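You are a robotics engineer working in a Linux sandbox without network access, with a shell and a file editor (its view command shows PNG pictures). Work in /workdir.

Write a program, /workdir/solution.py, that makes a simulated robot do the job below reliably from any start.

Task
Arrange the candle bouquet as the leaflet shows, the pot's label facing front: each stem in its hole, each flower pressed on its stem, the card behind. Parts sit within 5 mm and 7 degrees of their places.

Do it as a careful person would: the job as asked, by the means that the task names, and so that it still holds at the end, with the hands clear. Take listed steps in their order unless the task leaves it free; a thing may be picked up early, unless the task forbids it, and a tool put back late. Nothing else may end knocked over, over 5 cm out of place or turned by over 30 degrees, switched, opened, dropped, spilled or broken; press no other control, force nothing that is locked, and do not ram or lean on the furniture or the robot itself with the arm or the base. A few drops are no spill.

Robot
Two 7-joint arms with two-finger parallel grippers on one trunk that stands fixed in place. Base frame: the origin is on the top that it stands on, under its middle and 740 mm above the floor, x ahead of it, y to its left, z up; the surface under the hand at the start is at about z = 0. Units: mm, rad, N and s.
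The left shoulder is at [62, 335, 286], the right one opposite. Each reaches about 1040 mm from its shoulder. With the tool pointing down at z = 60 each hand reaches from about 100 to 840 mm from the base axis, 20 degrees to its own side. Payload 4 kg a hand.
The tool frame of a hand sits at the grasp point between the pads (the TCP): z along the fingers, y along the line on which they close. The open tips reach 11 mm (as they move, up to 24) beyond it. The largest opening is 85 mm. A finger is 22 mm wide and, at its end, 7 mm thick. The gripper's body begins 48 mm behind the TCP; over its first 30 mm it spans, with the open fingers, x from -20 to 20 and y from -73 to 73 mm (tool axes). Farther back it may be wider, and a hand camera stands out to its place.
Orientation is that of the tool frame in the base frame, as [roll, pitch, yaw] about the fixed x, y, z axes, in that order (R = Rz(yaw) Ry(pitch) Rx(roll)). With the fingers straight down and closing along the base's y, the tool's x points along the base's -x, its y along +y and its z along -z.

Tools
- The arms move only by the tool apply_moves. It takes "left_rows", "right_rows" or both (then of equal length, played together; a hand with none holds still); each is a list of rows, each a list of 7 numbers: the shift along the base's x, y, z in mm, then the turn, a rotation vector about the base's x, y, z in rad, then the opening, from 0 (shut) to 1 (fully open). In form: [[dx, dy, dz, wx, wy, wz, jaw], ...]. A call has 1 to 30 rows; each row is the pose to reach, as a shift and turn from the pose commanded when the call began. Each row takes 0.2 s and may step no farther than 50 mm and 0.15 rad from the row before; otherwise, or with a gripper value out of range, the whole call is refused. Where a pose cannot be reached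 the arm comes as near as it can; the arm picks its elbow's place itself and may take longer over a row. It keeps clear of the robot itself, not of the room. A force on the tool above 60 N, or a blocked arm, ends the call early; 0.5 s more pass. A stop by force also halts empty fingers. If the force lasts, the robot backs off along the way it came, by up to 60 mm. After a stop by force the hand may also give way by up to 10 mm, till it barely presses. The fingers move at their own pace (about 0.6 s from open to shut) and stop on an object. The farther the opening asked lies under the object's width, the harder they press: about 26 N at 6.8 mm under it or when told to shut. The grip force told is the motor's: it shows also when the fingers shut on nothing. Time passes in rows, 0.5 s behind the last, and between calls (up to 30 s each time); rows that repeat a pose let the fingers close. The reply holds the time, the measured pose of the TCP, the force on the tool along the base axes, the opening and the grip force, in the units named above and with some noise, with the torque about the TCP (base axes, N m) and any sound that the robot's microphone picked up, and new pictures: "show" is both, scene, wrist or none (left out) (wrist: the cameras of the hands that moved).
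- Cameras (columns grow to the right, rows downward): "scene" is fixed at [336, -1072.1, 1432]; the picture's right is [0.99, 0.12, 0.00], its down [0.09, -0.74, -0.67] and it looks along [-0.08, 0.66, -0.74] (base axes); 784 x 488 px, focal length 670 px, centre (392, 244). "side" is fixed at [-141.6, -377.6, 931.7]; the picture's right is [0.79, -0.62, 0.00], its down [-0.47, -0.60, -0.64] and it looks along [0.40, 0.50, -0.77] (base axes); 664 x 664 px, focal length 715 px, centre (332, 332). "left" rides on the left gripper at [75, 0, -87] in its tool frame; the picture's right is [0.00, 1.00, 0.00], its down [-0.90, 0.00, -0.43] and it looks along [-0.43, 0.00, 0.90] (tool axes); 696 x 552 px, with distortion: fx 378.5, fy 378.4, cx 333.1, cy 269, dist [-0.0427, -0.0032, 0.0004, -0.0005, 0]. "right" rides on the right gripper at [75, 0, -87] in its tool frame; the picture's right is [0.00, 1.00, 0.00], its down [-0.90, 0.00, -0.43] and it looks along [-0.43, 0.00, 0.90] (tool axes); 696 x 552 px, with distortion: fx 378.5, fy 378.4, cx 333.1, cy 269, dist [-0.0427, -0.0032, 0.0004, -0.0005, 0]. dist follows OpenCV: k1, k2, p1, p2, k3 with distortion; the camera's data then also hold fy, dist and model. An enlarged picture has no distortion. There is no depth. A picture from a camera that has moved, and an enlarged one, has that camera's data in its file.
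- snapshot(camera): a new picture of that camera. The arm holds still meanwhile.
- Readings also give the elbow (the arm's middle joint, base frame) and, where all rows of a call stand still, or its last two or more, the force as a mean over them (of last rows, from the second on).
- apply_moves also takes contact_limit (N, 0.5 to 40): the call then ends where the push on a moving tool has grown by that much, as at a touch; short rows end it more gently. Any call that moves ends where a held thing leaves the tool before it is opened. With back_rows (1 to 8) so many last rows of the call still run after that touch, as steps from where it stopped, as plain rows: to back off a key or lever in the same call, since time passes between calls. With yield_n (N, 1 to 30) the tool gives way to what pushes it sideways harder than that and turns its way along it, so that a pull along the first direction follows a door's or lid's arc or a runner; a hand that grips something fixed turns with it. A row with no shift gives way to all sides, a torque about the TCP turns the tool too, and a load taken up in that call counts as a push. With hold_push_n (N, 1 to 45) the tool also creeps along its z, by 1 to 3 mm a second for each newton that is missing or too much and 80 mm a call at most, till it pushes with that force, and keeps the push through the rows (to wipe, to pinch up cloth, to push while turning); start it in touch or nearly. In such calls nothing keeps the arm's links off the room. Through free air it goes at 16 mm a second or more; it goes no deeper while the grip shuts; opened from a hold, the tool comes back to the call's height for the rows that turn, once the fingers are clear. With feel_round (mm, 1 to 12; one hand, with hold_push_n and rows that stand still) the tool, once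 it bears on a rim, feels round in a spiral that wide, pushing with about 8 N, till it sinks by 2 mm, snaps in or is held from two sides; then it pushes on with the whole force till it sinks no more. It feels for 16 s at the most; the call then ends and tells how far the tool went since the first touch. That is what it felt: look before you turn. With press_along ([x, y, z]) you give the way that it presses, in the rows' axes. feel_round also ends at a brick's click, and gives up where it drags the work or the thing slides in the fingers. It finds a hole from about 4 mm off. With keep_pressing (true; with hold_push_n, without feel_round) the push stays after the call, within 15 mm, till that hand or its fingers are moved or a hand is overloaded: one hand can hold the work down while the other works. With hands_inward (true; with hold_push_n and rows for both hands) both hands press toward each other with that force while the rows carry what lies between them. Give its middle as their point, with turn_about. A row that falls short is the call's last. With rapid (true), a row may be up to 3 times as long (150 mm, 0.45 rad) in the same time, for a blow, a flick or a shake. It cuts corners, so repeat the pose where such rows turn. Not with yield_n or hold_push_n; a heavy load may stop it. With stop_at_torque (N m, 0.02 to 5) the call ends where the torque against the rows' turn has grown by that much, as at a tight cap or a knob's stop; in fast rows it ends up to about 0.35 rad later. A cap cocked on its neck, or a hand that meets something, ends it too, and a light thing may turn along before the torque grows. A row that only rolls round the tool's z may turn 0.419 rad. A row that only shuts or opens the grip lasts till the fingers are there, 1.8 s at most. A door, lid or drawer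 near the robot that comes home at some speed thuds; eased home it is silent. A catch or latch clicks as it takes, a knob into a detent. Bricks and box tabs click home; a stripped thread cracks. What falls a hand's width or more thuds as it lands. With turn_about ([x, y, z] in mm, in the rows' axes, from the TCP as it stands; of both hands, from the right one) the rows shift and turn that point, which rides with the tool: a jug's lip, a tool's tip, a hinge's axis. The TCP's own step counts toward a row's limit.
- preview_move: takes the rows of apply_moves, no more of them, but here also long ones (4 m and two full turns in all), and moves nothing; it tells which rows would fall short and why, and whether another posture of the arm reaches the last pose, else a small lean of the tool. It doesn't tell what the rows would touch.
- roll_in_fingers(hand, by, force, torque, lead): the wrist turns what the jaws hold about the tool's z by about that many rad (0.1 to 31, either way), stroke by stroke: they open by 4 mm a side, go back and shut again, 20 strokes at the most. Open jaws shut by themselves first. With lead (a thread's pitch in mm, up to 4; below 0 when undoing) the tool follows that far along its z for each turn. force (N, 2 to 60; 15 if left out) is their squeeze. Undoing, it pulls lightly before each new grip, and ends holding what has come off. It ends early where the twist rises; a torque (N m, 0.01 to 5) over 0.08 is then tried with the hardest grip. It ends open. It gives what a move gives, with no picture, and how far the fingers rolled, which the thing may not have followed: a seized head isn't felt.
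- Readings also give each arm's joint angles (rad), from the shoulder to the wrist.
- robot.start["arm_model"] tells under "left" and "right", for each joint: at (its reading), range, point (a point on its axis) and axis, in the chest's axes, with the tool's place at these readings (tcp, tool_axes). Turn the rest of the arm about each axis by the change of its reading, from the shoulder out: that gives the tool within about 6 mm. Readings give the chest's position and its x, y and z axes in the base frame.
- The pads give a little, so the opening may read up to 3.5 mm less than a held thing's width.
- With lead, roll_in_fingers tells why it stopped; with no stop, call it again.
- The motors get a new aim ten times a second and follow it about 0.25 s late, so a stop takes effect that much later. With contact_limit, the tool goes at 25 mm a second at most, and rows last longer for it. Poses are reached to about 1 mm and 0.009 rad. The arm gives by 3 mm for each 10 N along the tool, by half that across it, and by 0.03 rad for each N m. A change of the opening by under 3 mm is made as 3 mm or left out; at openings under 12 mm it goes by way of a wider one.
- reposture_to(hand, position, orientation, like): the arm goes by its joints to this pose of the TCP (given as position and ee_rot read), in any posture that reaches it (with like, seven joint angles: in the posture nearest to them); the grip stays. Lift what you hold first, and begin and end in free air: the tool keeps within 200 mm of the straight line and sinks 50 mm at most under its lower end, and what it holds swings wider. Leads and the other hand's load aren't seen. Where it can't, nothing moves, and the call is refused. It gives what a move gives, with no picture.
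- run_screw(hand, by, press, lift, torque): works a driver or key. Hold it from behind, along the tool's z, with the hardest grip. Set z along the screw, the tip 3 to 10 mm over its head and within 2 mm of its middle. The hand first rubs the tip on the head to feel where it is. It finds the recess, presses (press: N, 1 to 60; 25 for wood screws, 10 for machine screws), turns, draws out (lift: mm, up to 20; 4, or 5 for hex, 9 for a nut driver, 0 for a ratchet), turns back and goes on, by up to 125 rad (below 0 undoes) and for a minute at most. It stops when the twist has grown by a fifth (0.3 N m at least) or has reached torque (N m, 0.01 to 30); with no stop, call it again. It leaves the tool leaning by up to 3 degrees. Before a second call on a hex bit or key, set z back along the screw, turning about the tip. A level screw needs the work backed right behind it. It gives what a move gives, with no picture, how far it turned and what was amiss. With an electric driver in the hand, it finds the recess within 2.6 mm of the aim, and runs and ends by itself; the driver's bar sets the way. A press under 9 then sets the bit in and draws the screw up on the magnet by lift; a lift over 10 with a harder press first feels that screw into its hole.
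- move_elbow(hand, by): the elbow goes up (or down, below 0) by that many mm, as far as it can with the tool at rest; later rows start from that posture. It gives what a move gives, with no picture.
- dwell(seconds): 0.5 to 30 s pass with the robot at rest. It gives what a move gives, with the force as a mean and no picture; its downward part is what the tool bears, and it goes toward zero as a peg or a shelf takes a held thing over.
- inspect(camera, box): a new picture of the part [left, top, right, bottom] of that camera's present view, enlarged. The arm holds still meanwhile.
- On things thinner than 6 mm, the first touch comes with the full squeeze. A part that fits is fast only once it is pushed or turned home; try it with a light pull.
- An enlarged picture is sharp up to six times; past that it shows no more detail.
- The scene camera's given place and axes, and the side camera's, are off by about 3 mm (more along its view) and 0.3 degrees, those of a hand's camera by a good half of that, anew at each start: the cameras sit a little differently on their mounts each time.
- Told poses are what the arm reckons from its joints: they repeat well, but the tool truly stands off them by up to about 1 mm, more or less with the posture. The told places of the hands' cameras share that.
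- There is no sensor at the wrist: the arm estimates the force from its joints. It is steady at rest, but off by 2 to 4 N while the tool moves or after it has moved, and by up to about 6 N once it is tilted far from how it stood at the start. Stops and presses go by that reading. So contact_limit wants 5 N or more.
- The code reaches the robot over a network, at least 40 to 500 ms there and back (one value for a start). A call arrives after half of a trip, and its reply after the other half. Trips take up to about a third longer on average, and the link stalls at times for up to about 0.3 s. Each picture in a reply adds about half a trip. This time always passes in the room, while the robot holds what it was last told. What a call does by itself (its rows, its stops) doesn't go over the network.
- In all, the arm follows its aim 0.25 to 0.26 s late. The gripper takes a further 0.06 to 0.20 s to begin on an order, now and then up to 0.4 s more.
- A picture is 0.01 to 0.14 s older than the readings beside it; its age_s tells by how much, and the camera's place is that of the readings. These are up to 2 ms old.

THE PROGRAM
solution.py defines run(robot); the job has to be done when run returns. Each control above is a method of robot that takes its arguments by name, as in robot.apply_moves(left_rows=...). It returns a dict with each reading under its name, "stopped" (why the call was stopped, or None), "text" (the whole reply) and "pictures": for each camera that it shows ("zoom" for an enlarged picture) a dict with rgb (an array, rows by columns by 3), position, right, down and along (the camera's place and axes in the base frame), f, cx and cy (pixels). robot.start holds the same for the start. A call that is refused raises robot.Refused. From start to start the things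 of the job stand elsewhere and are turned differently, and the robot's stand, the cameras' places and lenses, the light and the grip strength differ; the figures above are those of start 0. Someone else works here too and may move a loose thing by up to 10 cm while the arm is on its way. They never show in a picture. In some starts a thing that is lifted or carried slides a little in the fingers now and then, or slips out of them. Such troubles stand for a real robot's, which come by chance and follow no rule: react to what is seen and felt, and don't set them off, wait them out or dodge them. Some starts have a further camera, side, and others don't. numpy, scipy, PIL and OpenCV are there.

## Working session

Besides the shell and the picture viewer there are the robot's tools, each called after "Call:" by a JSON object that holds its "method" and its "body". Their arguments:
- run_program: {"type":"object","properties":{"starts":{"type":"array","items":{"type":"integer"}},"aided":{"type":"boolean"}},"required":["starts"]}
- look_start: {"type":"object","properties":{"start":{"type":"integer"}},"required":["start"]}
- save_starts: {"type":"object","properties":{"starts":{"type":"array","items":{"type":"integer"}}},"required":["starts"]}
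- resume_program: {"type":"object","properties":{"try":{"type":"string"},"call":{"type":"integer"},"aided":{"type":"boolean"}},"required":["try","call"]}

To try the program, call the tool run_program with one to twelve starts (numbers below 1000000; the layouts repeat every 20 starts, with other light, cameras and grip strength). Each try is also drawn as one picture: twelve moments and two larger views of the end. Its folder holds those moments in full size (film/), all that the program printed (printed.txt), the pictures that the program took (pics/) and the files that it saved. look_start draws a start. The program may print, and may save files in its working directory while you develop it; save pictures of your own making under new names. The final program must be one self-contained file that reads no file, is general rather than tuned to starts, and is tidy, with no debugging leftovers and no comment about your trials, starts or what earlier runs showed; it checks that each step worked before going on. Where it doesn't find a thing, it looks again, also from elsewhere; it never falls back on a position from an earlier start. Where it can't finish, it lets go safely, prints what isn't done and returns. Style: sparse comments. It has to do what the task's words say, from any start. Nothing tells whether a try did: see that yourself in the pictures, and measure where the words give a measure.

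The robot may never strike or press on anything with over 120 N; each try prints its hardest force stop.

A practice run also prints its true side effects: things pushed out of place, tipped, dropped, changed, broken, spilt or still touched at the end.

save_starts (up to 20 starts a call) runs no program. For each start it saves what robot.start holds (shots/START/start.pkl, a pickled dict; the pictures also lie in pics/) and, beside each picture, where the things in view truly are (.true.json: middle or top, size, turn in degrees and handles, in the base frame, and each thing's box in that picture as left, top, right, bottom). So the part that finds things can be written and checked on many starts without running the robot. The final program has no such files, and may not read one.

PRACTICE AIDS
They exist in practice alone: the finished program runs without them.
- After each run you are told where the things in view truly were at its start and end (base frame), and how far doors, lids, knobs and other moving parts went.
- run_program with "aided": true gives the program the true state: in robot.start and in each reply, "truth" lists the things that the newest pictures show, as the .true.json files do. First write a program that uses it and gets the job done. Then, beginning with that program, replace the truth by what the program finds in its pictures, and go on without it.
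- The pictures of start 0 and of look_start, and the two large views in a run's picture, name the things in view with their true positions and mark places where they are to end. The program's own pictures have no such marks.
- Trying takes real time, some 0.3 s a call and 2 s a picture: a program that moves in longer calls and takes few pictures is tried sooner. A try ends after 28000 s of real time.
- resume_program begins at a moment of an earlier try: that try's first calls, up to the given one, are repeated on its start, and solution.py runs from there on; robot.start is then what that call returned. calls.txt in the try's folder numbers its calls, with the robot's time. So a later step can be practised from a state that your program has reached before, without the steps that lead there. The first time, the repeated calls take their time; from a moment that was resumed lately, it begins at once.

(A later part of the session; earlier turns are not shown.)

View /workdir/dev/m.png

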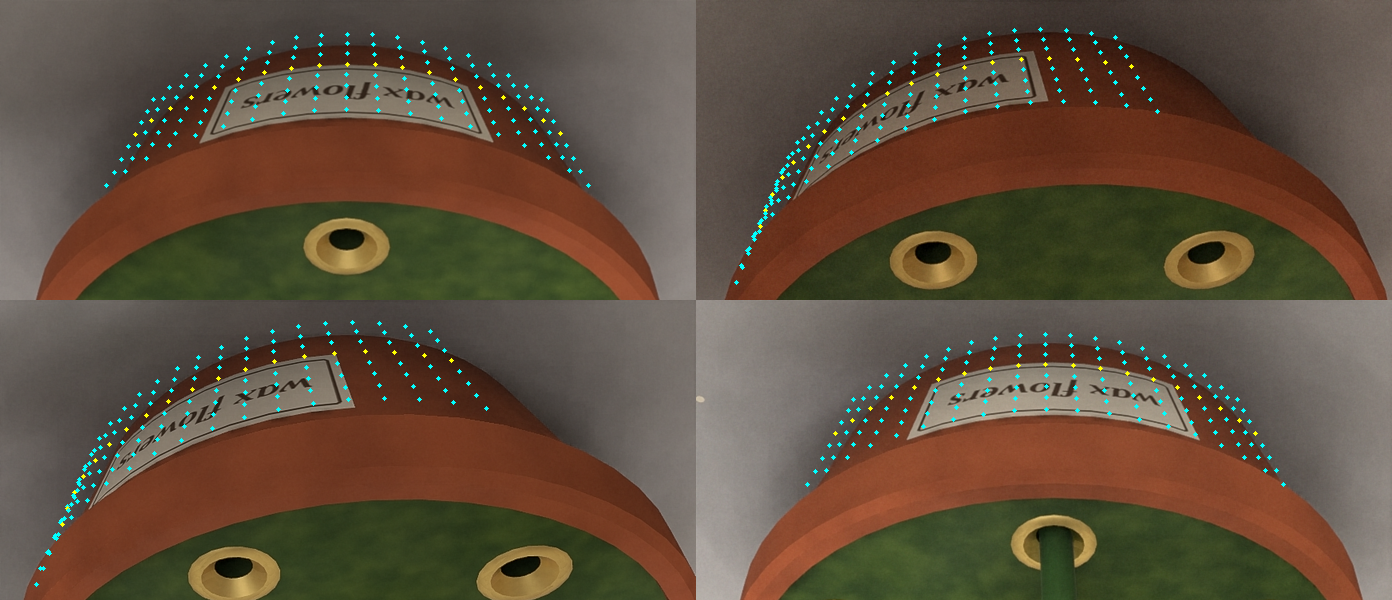

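```bash
cd /workdir/dev; ls; wc -l p1.py p2.py p3.py dbg.py; cat p1.py
```

```text
__pycache__
col.py
common.py
dbg.py
fs.py
g2.py
g3.py
grid.py
kin.py
leaf.png
leafz.png
lib0.py
lib1.py
m.png
m2.png
main.py
mk.sh
mont.py
old
ov.py
p1.py
p2.py
p3.py
qr.py
quick_aided.py
rec.py
scene0.png
scene1.png
scene2.png
scene3.png
t1.py
t2.py
t3.py
t4.py
t5.py
t6.py
t7.py
t8.py
t9.py
x1.py
  562 p1.py
  157 p2.py
  593 p3.py
   77 dbg.py
 1389 total
"""Arranges the candle bouquet. Lengths are in mm, forces in N."""
from collections import Counter
from functools import lru_cache
from itertools import product

import cv2
import numpy as np
from scipy.spatial import ConvexHull
from scipy.spatial.transform import Rotation

# The leaflet's steps. Hole 0 is at the back, 1 to 5 follow anticlockwise, 6 is the middle.
STEPS = [('short', 3), ('short', 2), ('short', 4), ('rose', 3), ('daisy', 2), ('daisy', 4),
         ('medium', 1), ('medium', 5), ('tulip', 1), ('tulip', 5), ('long', 6), ('rose', 6),
         ('card', 0)]
HOLES = np.array([[56 * np.cos(a), 56 * np.sin(a), 0] for a in np.arange(6) * np.pi / 3] + [[0, 0, 0]])
STEMS = ('short', 'medium', 'long')
FLOWERS = ('rose', 'daisy', 'tulip')
LENGTH = dict(short=70, medium=100, long=130, card=169, rose=49, daisy=42, tulip=54)
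WIDTH = dict(short=7, medium=7, long=7, card=8, rose=42.5, daisy=44, tulip=35)
POT_HEIGHT, HOLE_DEPTH, SOCKET_DEPTH, RACK_DEPTH, PEG_HEIGHT = 61, 35, 11, 26, 12

CAMERA = np.array([75., 0, -87])
UPPER_ARM, FOREARM, WRIST = 420.8, 314.4, 309.5
UP = np.array([0., 0, 1])
ORIGIN = np.zeros(3), np.eye(3)
ATTEMPTS = 8  # at one step
AWKWARD = 20  # the cost of a grip that has to be changed on the way

# Hue, its tolerance, least and most saturation, least brightness against the grey board.
TINTS = dict(green=(-121, 20, .25, 1.3, -2.6), moss=(-112, 18, .35, 1.2, -2.2),
             teal=(177, 22, .35, 2., -2.6), pink=(20, 24, .3, 1.6, -2.6),
             yellow=(-77, 12, .7, 2., -1.6), brass=(-80, 16, .25, 1.1, -1.1),
             wood=(-54, 15, .28, .9, -2.2), clay=(-33, 13, .45, 1.1, -1.8),
             cream=(-68, 28, .1, .3, -.9), white=(-60, 180, 0, .14, -.6))


class Mishap(Exception):
    """A step went wrong and can be tried again."""


def norm(v):
    return np.linalg.norm(v, axis=-1)


def unit(v):
    return v / np.maximum(norm(v), 1e-9)[..., None]


def turn(vector):
    return Rotation.from_rotvec(vector).as_matrix()


def rotvec(matrix):
    return Rotation.from_matrix(matrix).as_rotvec()


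def spin(degrees):
    return turn(np.radians(degrees) * UP)


def swing(a, b):
    """The shortest turn from direction a to direction b."""
    axis = np.cross(a, b)
    return turn(unit(axis) * np.arctan2(norm(axis), a @ b))


def angle(a, b):
    return np.degrees(np.arccos(np.clip(unit(a) @ unit(b), -1, 1)))


def tool(yaw, tilt=0):
    """Fingers down; yaw 180 has the camera on the far side, and tilt leans the hand towards it."""
    return spin(yaw) @ turn([0, -np.radians(tilt), 0]) @ np.diag([-1., 1, -1])


def grid(*ranges):
    return np.stack(np.meshgrid(*ranges, indexing='ij'), -1).reshape(-1, len(ranges)).astype(float)


def circle(radius, count, z=0., start=0.):
    a = np.radians(start) + np.arange(count) * 2 * np.pi / count
    return np.stack([radius * np.cos(a), radius * np.sin(a), np.full(count, float(z))], 1)


# ---------------------------------------------------------------- shapes

class Piece:
    """A convex lump of one colour, whose real outline strays from the model by about rough."""

    def __init__(self, points, tint=None, rough=.2):
        self.hull = ConvexHull(points)
        self.points, self.tint, self.rough = points[self.hull.vertices], tint, rough
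        self.planes = np.unique(self.hull.equations.round(4), axis=0)
        self.middle, self.half = (points.max(0) + points.min(0)) / 2, np.ptp(points, axis=0) / 2

    def skin(self):
        weights = np.random.default_rng(0).dirichlet([.6] * 3, 12000 // len(self.hull.simplices))
        points = np.vstack([self.points, *(weights @ self.hull.points[self.hull.simplices])])
        return points[np.unique(np.round(points / 6), axis=0, return_index=True)[1]]

    def crossing(self, points, eye, margin):
        """Whether the sight line of each point meets the piece at all, and before the point."""
        rate = (eye - points) @ self.planes[:, :3].T + 1e-12
        t = (margin - points @ self.planes[:, :3].T - self.planes[:, 3]) / rate
        enter, leave = np.where(rate < 0, t, -np.inf).max(1), np.where(rate > 0, t, np.inf).min(1)
        return enter < leave, (enter < leave) & (leave > 0) & (enter < 1)


def lathe(profile, tint=None, rough=.2, at=0):
    return Piece(np.vstack([circle(r, 32, h) for h, r in profile]) + at, tint, rough)


def box(x, y, z, tint=None, rough=.2):
    return Piece(grid(x, y, z), tint, rough)


def stem_shape(length):
    return [lathe([(0, 1.3), (4.5, 3.5), (length - SOCKET_DEPTH, 3.5)], 'green'),
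            lathe([(length - SOCKET_DEPTH, 3.1), (length - 1.7, 3.1), (length, 1.7)], 'wood')]


def flower_shape(profile, tint):
    return [lathe([(0, 6.8), (11, 7.75)], 'green'), lathe([(11, 7.75), (15, 10.5)], 'green'),
            lathe(profile, tint, 1.2)]


SHAPES = dict(
    {kind: stem_shape(LENGTH[kind]) for kind in STEMS},
    rose=flower_shape([(15, 10.3), (20, 16), (27, 20), (33, 20), (40, 12)], 'pink'),
    tulip=flower_shape([(14, 11), (20, 15), (31, 16.8), (42, 15.3), (49, 11)], 'teal'),
    daisy=flower_shape([(15, 10), (23, 20.5), (30, 20.5), (32, 14)], 'white'),
    card=[lathe([(0, 1.3), (4.5, 3.5), (135, 3.5)], 'wood'),
          box((-4, 4), (-27.8, 27.8), (135.2, 168.8), 'cream', .3)],
    pot=[lathe([(-POT_HEIGHT, 68), (-12, 78), (-1.5, 78)])]
    + [lathe([(-.3, 8.7), (0, 8.7)], 'brass', at=hole) for hole in HOLES],
    rack=[box((-28, 28), (-18, 18), (0, RACK_DEPTH))],
    peg=[lathe([(0, 3), (PEG_HEIGHT + SOCKET_DEPTH, 3)])],
    post=[lathe([(0, 55), (450, 55)])])


@lru_cache(None)
def hand_shape(gap):
    """The hand in the tool frame; the first seven pieces are those that its camera sees."""
    y, tip = gap / 2, 24 - 12.5 * (gap / 85) ** 3
    link = [(y, tip - 44), (y + 32, tip - 43), (64 + y / 4, -60 - y / 2), (64 + y / 4, -76 - y / 2.5),
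            (40, -100), (5, -100)]
    pieces = []
    for s in (-1, 1):
        pieces += [box((-11, 11), (s * y, s * (y + 7)), (tip - 38, tip), rough=.5),
                   box((-11, 11), (s * y, s * (y + 13)), (tip - 45, tip - 6)),
                   Piece(np.array([(x, s * a, z) for x in (-19, 19) for a, z in link]))]
    mount = [(64, -92), (85, -82), (98, -104), (35, -124), (35, -112)]
    return pieces + [box((-20, 20), (-42, 42), (-100, -48)), box((-56, -37), (-16, 16), (-120, -82)),
                     Piece(np.array([(x, s, z) for s in (-15, 15) for x, z in mount], float)),
                     box((30, 79), (-48, 48), (-170, -133)),
                     Piece(np.vstack([circle(41, 8, -100), circle(52, 8, -350)]))]


@lru_cache(None)
def skin_of(piece):
    return piece.skin()


class Thing:
    """A shape at a pose. A part's origin is its foot, and its lowest `sunk` mm are out of sight."""

    def __init__(self, kind, p, R=np.eye(3), sunk=-np.inf, pieces=None):
        self.kind, self.p, self.R, self.sunk = kind, np.array(p, float), R, sunk
        self.pieces = pieces or SHAPES[kind]

    @property
    def pose(self):
        return self.p, self.R

    @property
    def axis(self):
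        return self.R[:, 2]

    @property
    def top(self):
        return self.at(LENGTH[self.kind])

    @property
    def middle(self):
        return self.at(LENGTH[self.kind] / 2)

    @property
    def ends(self):
        return np.array([self.at(max(self.sunk, 0)), self.top])

    @property
    def bottom(self):
        return min(self.world(piece.points)[:, 2].min() for piece in self.pieces)

    def at(self, height):
        return self.p + height * self.axis

    def world(self, points):
        return points @ self.R.T + self.p

    def local(self, points):
        return (points - self.p) @ self.R

    def moved(self, p, R):
        return Thing(self.kind, p, R, self.sunk, self.pieces)

    def carried(self, old, new):
        """This thing after the frame that holds it went from pose old to pose new."""
        change = new[1] @ old[1].T
        return self.moved(new[0] + change @ (self.p - old[0]), change @ self.R)

    def cloud(self):
        return self.world(np.vstack([skin_of(piece) for piece in self.pieces]))


def clearance(cloud, things, floor):
    """The least distance of the things from the cloud's points and from the floor, up to 30."""
    least = 30
    for thing in things:
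        bottom = thing.bottom
        least = min(least, bottom - floor)
        points = thing.local(cloud[cloud[:, 2] > bottom - 30])
        for piece in thing.pieces:
            near = points[(abs(points - piece.middle) < piece.half + 30).all(1)]
            if len(near):
                least = min(least, (near @ piece.planes[:, :3].T + piece.planes[:, 3]).max(1).min())
    return least


def hidden(points, eye, things):
    result = np.zeros(len(points), bool)
    for thing in things:
        for piece in thing.pieces:
            result |= piece.crossing(thing.local(points), thing.local(eye), 2 * piece.rough)[1]
    return result


# ---------------------------------------------------------------- vision

def likeness(colours, tint):
    """How well white-balanced colours fit a tint, from 0 to 1."""
    hue, tolerance, low, high, dark = TINTS[tint]
    logs = np.log(np.maximum(colours, 0) + .025)
    red, blue = logs[..., 0] - logs[..., 1], logs[..., 2] - logs[..., 1]
    saturation = np.hypot(red, blue)
    off = (np.degrees(np.arctan2(blue, red)) - hue + 180) % 360 - 180
    misfit = ((off / tolerance) ** 4 + (np.maximum(low - saturation, 0) / (.2 * low + .01)) ** 2
              + (np.maximum(saturation - high, 0) / (.2 * high)) ** 2
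              + (np.maximum(dark - logs.mean(-1), 0) / .2) ** 2)
    return 1 / (1 + misfit)


def sample(image, pixels):
    return np.concatenate([cv2.remap(image, pixels[i:i + 30000].astype(np.float32), None, cv2.INTER_LINEAR,
                                     borderMode=cv2.BORDER_REPLICATE) for i in range(0, len(pixels), 30000)])


def camera_axes(picture):
    return np.array([picture[key] for key in ('right', 'down', 'along')], float).T


class View:
    """A hand camera's picture, with the hand as it stood and the camera's measured faults."""

    def __init__(self, picture, hand, mount, white):
        self.picture, self.hand = picture, hand
        self.height, self.width = picture['rgb'].shape[:2]
        self.set_mount(mount)
        self.set_white(white)
        self.blind = np.zeros((self.height, self.width), np.float32)
        self.ignore([hand])

    def set_mount(self, mount):
        self.axes = turn(self.hand.R @ mount[3:]) @ camera_axes(self.picture)
        self.eye = np.array(self.picture['position']) + self.hand.R @ mount[:3]

    def set_white(self, white):
        self.white, self.maps = np.float32(white), {}

    def project(self, points):
        q = (points - self.eye) @ self.axes
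        x, y = np.moveaxis(q[..., :2] / np.maximum(q[..., 2:], 1), -1, 0)
        x, y, lens = np.clip(x, -1.5, 1.5), np.clip(y, -1.5, 1.5), self.picture
        if lens.get('dist') is not None:
            k1, k2, p1, p2, k3 = lens['dist']
            r = x * x + y * y
            gain = 1 + r * (k1 + r * (k2 + r * k3))
            x, y = (x * gain + 2 * p1 * x * y + p2 * (r + 2 * x * x),
                    y * gain + p1 * (r + 2 * y * y) + 2 * p2 * x * y)
        return np.stack([lens['cx'] + lens['f'] * x, lens['cy'] + lens.get('fy', lens['f']) * y], -1) - .5

    def scale(self, points):
        """Pixels per mm."""
        return self.picture['f'] / np.maximum((points - self.eye) @ self.axes[:, 2], 1)

    def inside(self, pixels, margin=2):
        return ((pixels > margin) & (pixels < np.array([self.width, self.height]) - 1 - margin)).all(-1)

    def colours(self, pixels):
        """White-balanced colours at a table of pixels."""
        return sample(self.picture['rgb'].astype(np.float32), pixels) / self.white

    def tints(self, pixels, tint):
        """Smoothed colours at a table of pixels, with their likeness to a tint as a fourth value."""
        if tint not in self.maps:
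            blur = .5 + self.picture['f'] / 2000
            image = cv2.GaussianBlur(self.picture['rgb'].astype(np.float32), (0, 0), blur) / self.white
            self.maps[tint] = np.dstack([image, likeness(image, tint)]).astype(np.float32)
        return sample(self.maps[tint], pixels)

    def ignore(self, things):
        for thing in things:
            for piece in thing.pieces:
                corners = cv2.convexHull(self.project(thing.world(piece.points)).round().astype(np.int32))
                cv2.fillConvexPoly(self.blind, corners, 1)
                cv2.polylines(self.blind, [corners], True, 1, 3)

    def tinted(self, points, tint):
        """The tints where a table of points appears; NaN where the view is blind."""
        pixels = self.project(points)
        shown = self.inside(pixels) & (sample(self.blind, pixels) == 0)
        return np.where(shown[..., None], self.tints(pixels, tint), np.nan)


def outline(view, thing, others):
    """The thing's visible outline, in parts: (piece, tint beyond it or None, points, outward normals)."""
    eye = thing.local(view.eye)
    for piece in thing.pieces:
        if not piece.tint:
            continue
        pixels = view.project(thing.world(piece.points))
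        order = cv2.convexHull(pixels.astype(np.float32), returnPoints=False)[:, 0]
        order = np.append(order, order[0])
        steps = np.diff(pixels[order], axis=0)
        along = np.append(0, np.cumsum(norm(steps)))
        marks = np.arange(0, along[-1], max(2., view.scale(thing.p) * (.3 + piece.rough), along[-1] / 300))
        side = np.searchsorted(along, marks, 'right') - 1
        share = ((marks - along[side]) / np.maximum(norm(steps)[side], 1e-9))[:, None]
        points = piece.points[order[side]] * (1 - share) + piece.points[order[side + 1]] * share
        keep = (points[:, 2] > thing.sunk) & view.inside(view.project(thing.world(points)), 8)
        beyond = np.full(len(points), None)
        for other in thing.pieces:
            if other.tint == piece.tint and other is not piece:
                keep &= ~other.crossing(points, eye, .3)[0]
            elif other is not piece:
                anywhere, before = other.crossing(points, eye, 1.5 * other.rough - .5)
                keep &= ~before
                beyond[anywhere] = other.tint
        keep[keep] = ~hidden(thing.world(points[keep]), view.eye, others + [view.hand])
        for tint in dict.fromkeys(beyond[keep]):
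            some = keep & (beyond == tint)
            yield piece, tint, points[some], unit(steps[side[some]] @ [[0, -1], [1, 0]])


def contrast(inner, outer):
    return norm(inner - outer) / (norm(inner + outer) / 2 + .1)


def edge_merit(inner, outer, own, outside, beyond):
    """own: the likeness inside; outside: the likeness there to beyond or, without one, to the same tint."""
    return own * np.tanh(contrast(inner, outer) / .25) * (outside if beyond else 1 - .6 * outside)


def find_edges(view, thing, others, reach):
    """Looks across the model's outline for the place where each piece's colour ends.

    A row holds the model point, the normal, the pixel found, the scale, the roughness and 1 if found.
    """
    rows = []
    for piece, beyond, points, normals in outline(view, thing, others):
        pixels, scale = view.project(thing.world(points)), view.scale(thing.world(points))
        band = int(np.clip(round(scale.mean() * .5), 2, 5))
        half = int(np.ceil(scale.mean() * (reach + 1.5 * piece.rough))) + 1
        lines = pixels[:, None] + (np.arange(-half - 2 * band, half + band) + .5)[:, None] * normals[:, None]
        aside = normals[:, None, ::-1] * [1, -1] * band / 3
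        profile = np.mean([view.colours(lines + k * aside) for k in range(-2, 3)], 0)
        sums = np.pad(np.cumsum(profile, 1), ((0, 0), (1, 0), (0, 0)))
        means = (sums[:, band:] - sums[:, :-band]) / band
        like = likeness(means, piece.tint)
        inner, outer = means[:, band:-band], means[:, 2 * band:]
        own, step = np.maximum(like[:, band:-band], .9 * like[:, :-2 * band]), norm(inner - outer)
        peak = (step[:, 1:-1] >= step[:, :-2]) & (step[:, 1:-1] >= step[:, 2:])
        merit = edge_merit(inner, outer, own, likeness(outer, beyond or piece.tint), beyond)
        merit = (merit * step ** .3)[:, 1:-1] * peak
        best, i = merit.argmax(1) + 1, np.arange(len(points))
        a, b, c = step[i, best - 1], step[i, best], step[i, best + 1]
        shift = best - half + np.clip((c - a) / (2 * (2 * b - a - c) + 1e-9), -.5, .5)
        found = peak[i, best - 1] & (own[i, best] > .3) & (contrast(inner, outer)[i, best] > .06)
        rows.append(np.column_stack([points, normals, pixels + shift[:, None] * normals, scale,
                                     np.hypot(piece.rough, .35 / scale), found]))
    return np.vstack(rows) if rows else np.zeros((0, 10))


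def edge_errors(view, thing, edges):
    """How far the model's outline is from the edges found, in units of their roughness."""
    off = ((view.project(thing.world(edges[:, :3])) - edges[:, 5:7]) * edges[:, 3:5]).sum(1)
    return off / edges[:, 7] / edges[:, 8]


def adjust(errors, found, x, slack):
    """Robust least squares for x, which is given in units of how far it is expected from zero."""
    for _ in range(5):
        error = errors(x)
        slope = np.stack([(errors(x + 1e-3 * e) - error) / 1e-3 for e in np.eye(len(x))], 1)
        weighted = slope.T * found / (1 + (error / slack) ** 2) ** 2 / 9
        x = x - np.linalg.solve(weighted @ slope + np.eye(len(x)), weighted @ error + x)
    return x


def first_guess(posed, views, others):
    """Samples poses, ever closer about those whose outline lies best on edges of the right colour."""
    thing, tables = posed(np.zeros(6)), []
    for view in views:
        for piece, beyond, points, normals in outline(view, thing, others):
            alike = (normals @ normals.T > .9).sum(1)
            weights = np.cumsum(1 / np.maximum(alike, 5) ** .7)
            some = np.searchsorted(weights, (np.arange(36) + .5) / 36 * weights[-1])
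            points, normals = points[some], normals[some] * view.scale(thing.p)
            slope = np.stack([view.project(posed(.5 * e).world(points)) - view.project(posed(-.5 * e).world(points))
                              for e in np.eye(6)])
            tables.append((view, piece, beyond, view.project(thing.world(points)), slope, normals,
                           min(1, len(alike) / 20)))
    random = np.random.default_rng(0)
    best = np.zeros((1, 6))
    for spread, gap in ((1, 1.4), (.6, 1.2), (.3, 1), (.15, .8), (.06, .6)):
        noise = spread * random.normal(size=(2500, 6)) * random.uniform(.3, 1.3, (2500, 1))
        tried = np.vstack([best, best[random.integers(len(best), size=2500)] + noise])
        worth = -.003 * (tried ** 2).sum(1) * sum(table[-1] for table in tables)
        for view, piece, beyond, pixels, slope, normals, weight in tables:
            moved, across = pixels + np.tensordot(tried, slope, 1), normals * (gap + piece.rough / 2)
            inner = view.tints(moved - across, piece.tint)
            outer = view.tints(moved + across, beyond or piece.tint)
            worth += weight * edge_merit(inner[..., :3], outer[..., :3], inner[..., 3], outer[..., 3], beyond).mean(1)
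        best = tried[np.argsort(-worth)[:20]]
    return best[0]


def fit(thing, views, others, play, pivot=None, frame=np.eye(3)):
    """Fits the thing's outline to the views; returns it and, per view, the share that matches.

    play is how far it may be from where it is thought to be: three shifts and three turns
    (degrees) about pivot, along frame's axes.
    """
    pivot = thing.p if pivot is None else pivot
    play = np.append(play[:3], np.radians(play[3:]))

    def posed(x):
        change = turn(frame @ (x * play)[3:])
        return thing.carried((pivot, np.eye(3)), (pivot + frame @ (x * play)[:3], change))

    x = first_guess(posed, views, others)
    for reach in (1.5, 1, .6, .5):
        edges = [find_edges(view, posed(x), others, reach) for view in views]
        x = adjust(lambda x: np.concatenate([edge_errors(v, posed(x), e) for v, e in zip(views, edges)]),
                   np.vstack(edges)[:, 9], x, 1 + 4 * reach)
    result = posed(x)
    return result, [((abs(edge_errors(v, result, e)) < 2) * e[:, 9]).sum() / max(len(e), 15)
                    for v, e in zip(views, edges)]


def probes(kind):
    """Spots that tell a thing: (points in its frame, tint, distance aside at which it ends, weight)."""
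    def line(*heights):
        return np.outer(heights, UP)
    if kind == 'pot':
        rings = np.vstack([hole + circle(7.3, 4) for hole in HOLES])
        return [(np.vstack([circle(32, 6, 0, 30), circle(62, 6, 0, 30)]), 'moss', 0, 1),
                (circle(75, 12), 'clay', 0, 1), (rings, 'brass', 0, 1)]
    if kind == 'card':
        return [(line(*range(5, 130, 12)), 'wood', 7, 2), (grid([0], [-22, -8, 8, 22], [141, 163]), 'cream', 0, 1)]
    if kind in STEMS:
        length = LENGTH[kind]
        return [(line(*np.linspace(4, length - 14, 9)), 'green', 7, 2),
                (line(length - 7, length - 3), 'wood', 0, 1), (line(length + 1, length + 8), 'green', 0, -.7)]
    foot = (line(1, 5, 9), 'green', 12, .5)
    if kind == 'daisy':
        return [(circle(3.5, 4, 31), 'yellow', 0, 1), (circle(15, 8, 28), 'white', 0, 1), foot]
    tint, radius = ('pink', 20) if kind == 'rose' else ('teal', 16.5)
    return [(np.vstack([circle(.8 * radius, 8, 30), line(22, 38)]), tint, 0, 1), (line(30), tint, radius + 4, 1), foot]


def scores(thing, view, places, turns):
    """How much the view looks as if the thing stood at each pose; NaN where it can't tell."""
    total, weights = 0, 0
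    for points, tint, aside, weight in probes(thing.kind):
        points = places[:, None] + points[points[:, 2] > thing.sunk] @ np.swapaxes(turns, -1, -2)
        inner = view.tinted(points, tint)
        value = inner[..., 3]
        if aside:
            side = aside * unit(np.cross(points - view.eye, turns[:, None, :, 2]))
            outers = view.tinted(points + side, tint), view.tinted(points - side, tint)
            value = np.fmin(*[edge_merit(inner[..., :3], outer[..., :3], value, outer[..., 3], None)
                              for outer in outers])
        shown = np.isfinite(value).sum(1)
        total = total + weight * np.nansum(value, 1) / np.where(2 * shown > value.shape[1], shown, np.nan)
        weights += max(weight, 0)
    return total / weights


def agreement(thing, views, places, turns):
    """The mean score in the views that speak most for each pose."""
    table = [np.concatenate([scores(thing, view, places[i:i + 5000], turns[i:i + 5000])
                             for i in range(0, len(places), 5000)]) for view in views]
    return np.sort(np.nan_to_num(table), 0)[-2 - len(views) // 6:].mean(0)


def showing(views, places, tint, least):
    """The places that show a tint in at least so many views."""
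    return places[sum(view.tinted(places[:, None], tint)[:, 0, 3] > .4 for view in views) >= least]


def peaks(values, places, count, apart=25):
    """The indices of the highest values, no two at nearly one place."""
    left, found = np.argsort(-values), []
    while len(left) and len(found) < count:
        found.append(left[0])
        left = left[norm(places[left] - places[left[0]]) > apart]
    return found


def search(thing, views, places, headings, least):
    """Looks for the thing standing upright at the places; returns (score, thing), the best first."""
    points, tint = probes(thing.kind)[0][:2]
    spot = points[-2]
    places = showing(views, places + spot, tint, 1) - spot
    if not len(places):
        return []
    turns = np.array([spin(heading) for heading in headings])
    values = agreement(thing, views, places, np.tile(turns[len(turns) // 2], (len(places), 1, 1)))
    places = places[np.argsort(-values)[:2000]]
    places, turns = np.repeat(places, len(turns), 0), np.tile(turns, (len(places), 1, 1))
    values = agreement(thing, views, places, turns)
    return [(values[i], thing.moved(places[i], turns[i])) for i in peaks(values, places, 12) if values[i] > least]


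def hunt(kind, views, places, random):
    """Looks for a part in any attitude, starting from the places that show its colours; the best first."""
    thing, half, middles, turns = Thing(kind, ORIGIN[0]), LENGTH[kind] / 2, [], []
    for points, tint, _, weight in probes(kind):
        seeds = showing(views, places, tint, 2)
        if weight > 0 and len(seeds):
            tilts = np.arccos(random.uniform(-1, 1, 15000) * random.integers(2, size=15000))
            turns.append(Rotation.from_euler('yz', np.c_[tilts, random.uniform(0, 2 * np.pi, 15000)]).as_matrix())
            middles.append(random.choice(seeds, 15000)
                           + np.einsum('nij,nj->ni', turns[-1], half * UP - random.choice(points, 15000)))
    if not turns:
        return []
    middles, turns = np.vstack(middles), np.vstack(turns)
    for spread in (1, .8, .6, .4, .3, .2, .1, 0):
        values = agreement(thing, views, middles - half * turns[:, :, 2], turns)
        best = peaks(values, middles, 12)
        if not spread:
            return [thing.moved(middles[i] - half * turns[i, :, 2], turns[i]) for i in best]
        best = np.append(best, np.argsort(-values)[:12])
        parents = random.choice(best, 6000)
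        sizes = spread * random.uniform(.1, 1, (6000, 1))
        shifts = sizes * random.normal(size=(6000, 3)) * [4, 4, half / 3]
        changes = turn(sizes * random.normal(size=(6000, 3)) * [12 / half, 12 / half, .5])
        if kind in STEMS:
            changes[::8] = changes[::8] @ turn([np.pi, 0, 0])
        middles = np.vstack([middles[best], middles[parents] + np.einsum('nij,nj->ni', turns[parents], shifts)])
        turns = np.vstack([turns[best], turns[parents] @ changes])
```

```bash
cd /workdir/dev; cat p2.py; cat mk.sh; cat dbg.py
```

```text
# ---------------------------------------------------------------- arms

def opening(kind):
    return WIDTH[kind] + (16 if kind in FLOWERS else 20)


class Arm:
    """One arm with its hand and camera. A pose is a pair of position and rotation matrix."""

    def __init__(self, robot, name, readings):
        self.robot, self.name, self.readings = robot, name, readings
        self.side = 1 if name == 'left' else -1
        joints = np.array(robot.start['arm_model'][name]['point'])
        self.shoulder = robot.start['chest position'] + np.append(joints[0, :2], joints[1, 2])
        self.gap = min(85, self.read('finger_gap'))
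        self.mount, self.white, self.load, self.heard = np.zeros(6), np.full(3, 145.), None, ''
        self.lens, self.aim = robot.start['pictures'][name], self.pose
        self.lens_axes = self.pose[1].T @ camera_axes(self.lens)

    def read(self, key):
        return np.array(self.readings[f'{self.name}_{key}'])

    @property
    def pose(self):
        return self.read('position'), Rotation.from_euler('xyz', self.read('ee_rot')).as_matrix()

    def hand(self, pose=None, gap=None):
        gap = self.read('finger_gap') if gap is None else gap
        return Thing('hand', *(pose or self.pose), pieces=hand_shape(int(np.clip(gap, 0, 85))))

    def held(self, pose=None):
        return self.load.carried(ORIGIN, pose or self.pose)

    def hold(self, thing, pose=None):
        self.load = thing.carried(pose or self.pose, ORIGIN)

    def body(self, pose, gap=None):
        """The hand and its load at a pose."""
        if self.load:
            return [self.hand(pose), self.held(pose)]
        return [self.hand(pose, gap or self.gap)]

    def posture(self, p, R):
        """With the elbow up: the room left in the joints (under 0: out of reach) and the hand's roll."""
        reach = p - WRIST * R[:, 2] - self.shoulder
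        distance, way = norm(reach), unit(reach)
        cos = np.clip((UPPER_ARM ** 2 + distance ** 2 - FOREARM ** 2) / (2 * UPPER_ARM * distance), -1, 1)
        elbow = UPPER_ARM * (cos * way + np.sqrt(1 - cos ** 2) * unit(UP - way * way[2]))
        forearm = unit(reach - elbow) @ R
        bend, roll = np.arccos(forearm[2]), np.arctan2(forearm[1], forearm[0])
        room = min((distance - 258) / 40, (718 - distance) / 50, (norm(reach[:2]) - 110) / 50,
                   (bend - .35) / .3, (1.98 - bend) / .2, (2.4 - abs(roll)) / .6, (-R[2, 2] - .5) / .2)
        return room, roll

    def line(self, a, b, step):
        """Poses from a to b, rolling the way that keeps the last joint within its range."""
        change = b[1] @ a[1].T
        twist = np.arctan2(change[1, 0] - change[0, 1], change[0, 0] + change[1, 1])
        lean = rotvec(turn(-twist * UP) @ change)
        options = []
        for twist in (twist, twist - np.sign(twist) * 2 * np.pi)[:1 + (abs(twist) > .5)]:
            count = int(max(norm(b[0] - a[0]) / step, (abs(twist) + norm(lean)) / .13)) + 1
            poses = [(a[0] + t * (b[0] - a[0]), turn(t * twist * UP) @ turn(t * lean) @ a[1])
                     for t in np.arange(1, count + 1) / count]
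            rolls = np.unwrap([-self.side * self.read('joint angles')[6]]
                              + [self.posture(*pose)[1] for pose in poses])
            options.append((abs(rolls[-1]), poses))
        return min(options, key=lambda option: option[0])[1]

    def unwind(self):
        """In free air: takes up the ordinary posture if a turning joint has wound towards its limit."""
        if abs(self.read('joint angles')[[0, 2, 4]]).max() > 1.7:
            like = [.4, .3, 0, 1.5, 0, 1.4, float(-self.side * self.posture(*self.pose)[1])]
            self.readings.update(self.robot.reposture_to(
                hand=self.name, position=self.read('position').tolist(),
                orientation=self.read('ee_rot').tolist(), like=like))
            self.aim = self.pose

    def play(self, poses, **options):
        """Goes through the poses; raises if the load is lost."""
        for first in range(0, len(poses), 20):
            chunk = poses[first:first + 20]
            rows = [[*map(float, p - self.aim[0]), *map(float, rotvec(R @ self.aim[1].T)),
                     float(np.clip(self.gap / 85, 0, 1))] for p, R in chunk]
            reply = self.robot.apply_moves(**{f'{self.name}_rows': rows}, **options)
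            self.readings.update(reply)
            self.heard, self.aim = self.heard + reply['text'], chunk[-1]
            if reply['stopped'] or norm(self.aim[0] - self.pose[0]) > 12:
                self.aim = self.pose
                break
        if self.load and ('left the tool' in reply['text'] or self.read('finger_gap') < 3
                          or self.read('grip_force') < 4):
            self.load = None
            raise Mishap('it slipped out of the fingers')

    def move(self, p, R=None, step=None, **options):
        pose = p, self.aim[1] if R is None else R
        self.play(self.line(self.aim, pose, step or (32 if self.load else 45)), **options)

    def trim(self):
        """In free air: takes part of the gap between the pose asked for and the pose read as an offset."""
        (p, R), (q, S) = self.aim, self.pose
        self.aim = p + .4 * (q - p), turn(.4 * rotvec(S @ R.T)) @ R

    def settle(self, p, R):
        for tolerance in (1, 1.3, 1.6, 3):
            self.trim()
            self.move(p, R)
            if norm(self.pose[0] - p) < tolerance and np.degrees(norm(rotvec(self.pose[1] @ R.T))) < .6 * tolerance:
                return
        raise Mishap('the arm did not get there')

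    def lower(self, distance, limit, step=3):
        """Goes down till the push grows by limit; tells whether it did."""
        self.move(self.aim[0] - distance * UP, step=step, contact_limit=limit)
        return bool(self.readings['stopped'])

    def jaws(self, gap):
        self.gap = gap
        self.play([self.aim] * 3)

    def squeeze(self, width):
        """Shuts on wax by degrees, and only till it is held well."""
        gap = width - 4
        for _ in range(8):
            if self.gap - gap < 3.2:  # the fingers make no smaller change
                self.jaws(self.gap + 3.2)
            self.jaws(gap)
            if self.read('grip_force') > 16:
                return
            gap -= (21 - self.read('grip_force')) / 5

    def let_go(self):
        kind, self.load = self.load.kind, None
        self.jaws(opening(kind))

    def view_of(self, picture):
        R = Rotation.from_matrix(camera_axes(picture) @ self.lens_axes.T).as_matrix()
        hand = self.hand((picture['position'] - R @ CAMERA, R))
        hand.pieces = hand.pieces[:7]
        return View(picture, hand, self.mount, self.white)

    def look(self, points=None, margin=12):
        """A picture, enlarged about the points if any are given."""
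        if points is None:
            return self.view_of(self.robot.snapshot(camera=self.name)['pictures'][self.name])
        p, R = self.pose
        right, down, along = (R @ self.lens_axes).T
        whole = self.view_of(dict(self.lens, position=p + R @ CAMERA, right=right, down=down, along=along))
        pixels, size = whole.project(points), np.array([whole.width, whole.height])
        span = np.ptp(pixels, axis=0) + 2 * margin * whole.scale(points).mean()
        span = size * np.clip((span / size).max(), 1 / 6, 1)
        corner = np.clip((pixels.min(0) + pixels.max(0) - span) / 2, 0, size - span)
        reply = self.robot.inspect(camera=self.name, box=[int(v) for v in (*corner, *(corner + span))])
        return self.view_of(reply['pictures']['zoom'])
#!/bin/sh
cd /workdir; cat dev/p1.py dev/p2.py dev/p3.py > dev/main.py; python3 -m py_compile dev/main.py || exit 1
if [ "$1" = final ]; then cp dev/main.py solution.py; else cat dev/main.py "$@" dev/dbg.py > solution.py; fi


# ======== practice only ========
import pickle as _pk, time as _tm, traceback as _tb
np.set_printoptions(precision=1, suppress=True, linewidth=200)
_L = open('log.txt', 'a', buffering=1); _REC = []; _S = dict(n=0, truth=None, job=None, tag='', clock=0)
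def _log(*a): print(f"{_S['clock']:6.1f}", *a, file=_L)
_NAME = dict(short='short', medium='medium', long='long', rose='rose', daisy='daisy', tulip='tulip', card='card', pot='flower pot')
def _truth(t):
    c = [x for x in _S['truth'] or [] if _NAME[t.kind] in x['name']]
    m = t.p if t.kind == 'pot' else t.at(LENGTH[t.kind] / 2)
    if not c: return None, None
    x = min(c, key=lambda x: norm(np.array(x['centre']) - m))
    return x, m - x['centre']
def _pack(t): return (t.kind, t.p, t.R, t.sunk)
def _pv(v): return dict(n=v.picture['n'], p=v.hand.p, R=v.hand.R, gap=v.picture['gap'], mount=v.mount_, white=v.white)
_sm = View.set_mount
def _set_mount(self, m): self.mount_ = np.array(m); _sm(self, m)
View.set_mount = _set_mount
class _Spy:
    def __init__(s, r): s.r = r; s.start = r.start; s.Refused = r.Refused
    def __getattr__(s, name):
        def call(**k):
            r = getattr(s.r, name)(**k)
            _S['clock'] = r.get('clock', _S['clock'])
            if r.get('truth') is not None: _S['truth'] = r['truth']
            for pic in (r.get('pictures') or {}).values():
                pic['n'] = _S['n']; _S['n'] += 1
                pic['gap'] = float(_S['job'].arms[0].readings[k['camera'] + '_finger_gap']) if 'camera' in k else 0
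                _REC.append(('pic', pic['n'], _S['tag'], r.get('truth')))
            if name not in ('snapshot', 'inspect', 'preview_move'):
                h = 'left' if 'left_rows' in k or k.get('hand') == 'left' else 'right'
                ex = [l[:70] for l in r['text'].split('\n') if l and not l.startswith(('left_', 'right_', 'chest', 'clock', 'left j', 'right j', 'truth'))]
                _log('    .', h[0], len(k.get(h + '_rows', [])), np.array(r[h + '_position']), 'F', np.array(r[h + '_ft_force']), 'g', r[h + '_finger_gap'], r[h + '_grip_force'], 'q', np.array(r[h + '_joint angles']), ex or '')
            return r
        return call
_fit = fit
def fit(thing, views, others, play, pivot=None, frame=np.eye(3), **k):
    t = _tm.process_time()
    out = _fit(thing, views, others, play, pivot, frame, **k)
    x, e = _truth(out[0])
    _REC.append(('fit', _S['tag'], dict(thing=_pack(thing), views=[_pv(v) for v in views], others=[_pack(o) for o in others if o.kind != 'hand'], play=play, pivot=pivot, frame=frame, out=_pack(out[0]), match=out[1], truth=x, k=k)))
    _log('  fit', _S['tag'], thing.kind, 'pic', [v.picture['n'] for v in views], 'moved', out[0].p - thing.p, 'tilt %.1f' % angle(out[0].axis, UP), 'match', np.round(np.array(out[1]) * 100), 'err', e, x and x['tilt'], '%.1fs' % (_tm.process_time() - t))
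    return out
def _wrap(name):
    f = getattr(Job, name)
    def g(self, *a, **k):
        old = _S['tag']; _S['tag'] = name; _S['job'] = self
        if name not in ('check_load', 'check_placed', 'track_pot', 'find_missing'): _log(name, [getattr(x, 'name', x) for x in a if isinstance(x, (tuple, Arm, str))])
        try: out = f(self, *a, **k)
        except Mishap as e:
            if not hasattr(e, 'told'):
                e.told = True; _log('MISHAP in', name, e); print('[%.0f %s]' % (_S['clock'], name), end=' ')
            raise
        finally: _S['tag'] = old
        if name == 'calibrate': _log('  mount', a[0].mount[:3], np.degrees(a[0].mount[3:]).round(2).tolist(), 'pot', self.pot.p, 'white', a[0].white)
        if name == 'survey':
            _REC.append(('survey', _S['n'], _pack(self.pot), [(x.mount, x.white) for x in self.arms], [_pack(t) for t in self.loose]))
            for t in self.loose: _log('  found', t.kind, t.p, t.axis)
        return out
    setattr(Job, name, g)
for _n in 'find_pot calibrate survey pick take insert press hover do check_load check_placed track_pot face_front recover review set_down find_label turn_pot look_closely find_missing withdraw overview'.split():
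    if hasattr(Job, _n): _wrap(_n)
_hunt = hunt
def hunt(kind, views, places, random):
    t = _tm.process_time(); out = _hunt(kind, views, places, random)
    _REC.append(('hunt', _S['tag'], dict(kind=kind, views=[_pv(v) for v in views], box=(places.min(0), places.max(0)), parts=[_pack(o) for o in _S['job'].parts()], things=[_pack(o) for o in _S['job'].things()], out=[_pack(o) for o in out], truth=[x for x in _S['truth'] or [] if _NAME[kind] in x['name']])))
    _log('  hunt', kind, 'pics', [v.picture['n'] for v in views], '%.1fs' % (_tm.process_time() - t), 'truth', [(x['centre'], x['tilt']) for x in _S['truth'] or [] if _NAME[kind] in x['name']])
    for o in out[:3]: _log('     cand', o.middle, 'tilt %.0f' % angle(o.axis, UP), 'score %.2f' % agreement(o, views, o.p[None], o.R[None])[0])
    return out
_run = run
def run(robot):
    try: _run(_Spy(robot))
    except Exception:
        _log(_tb.format_exc()); print(_tb.format_exc()[-400:])
    finally:
        _pk.dump(_REC, open('rec.pkl', 'wb')); print('t', _S['clock'], 'pics', _S['n'], 'cpu %.0f' % _tm.process_time(), 'MB', __import__('resource').getrusage(0).ru_maxrss // 1000)
```

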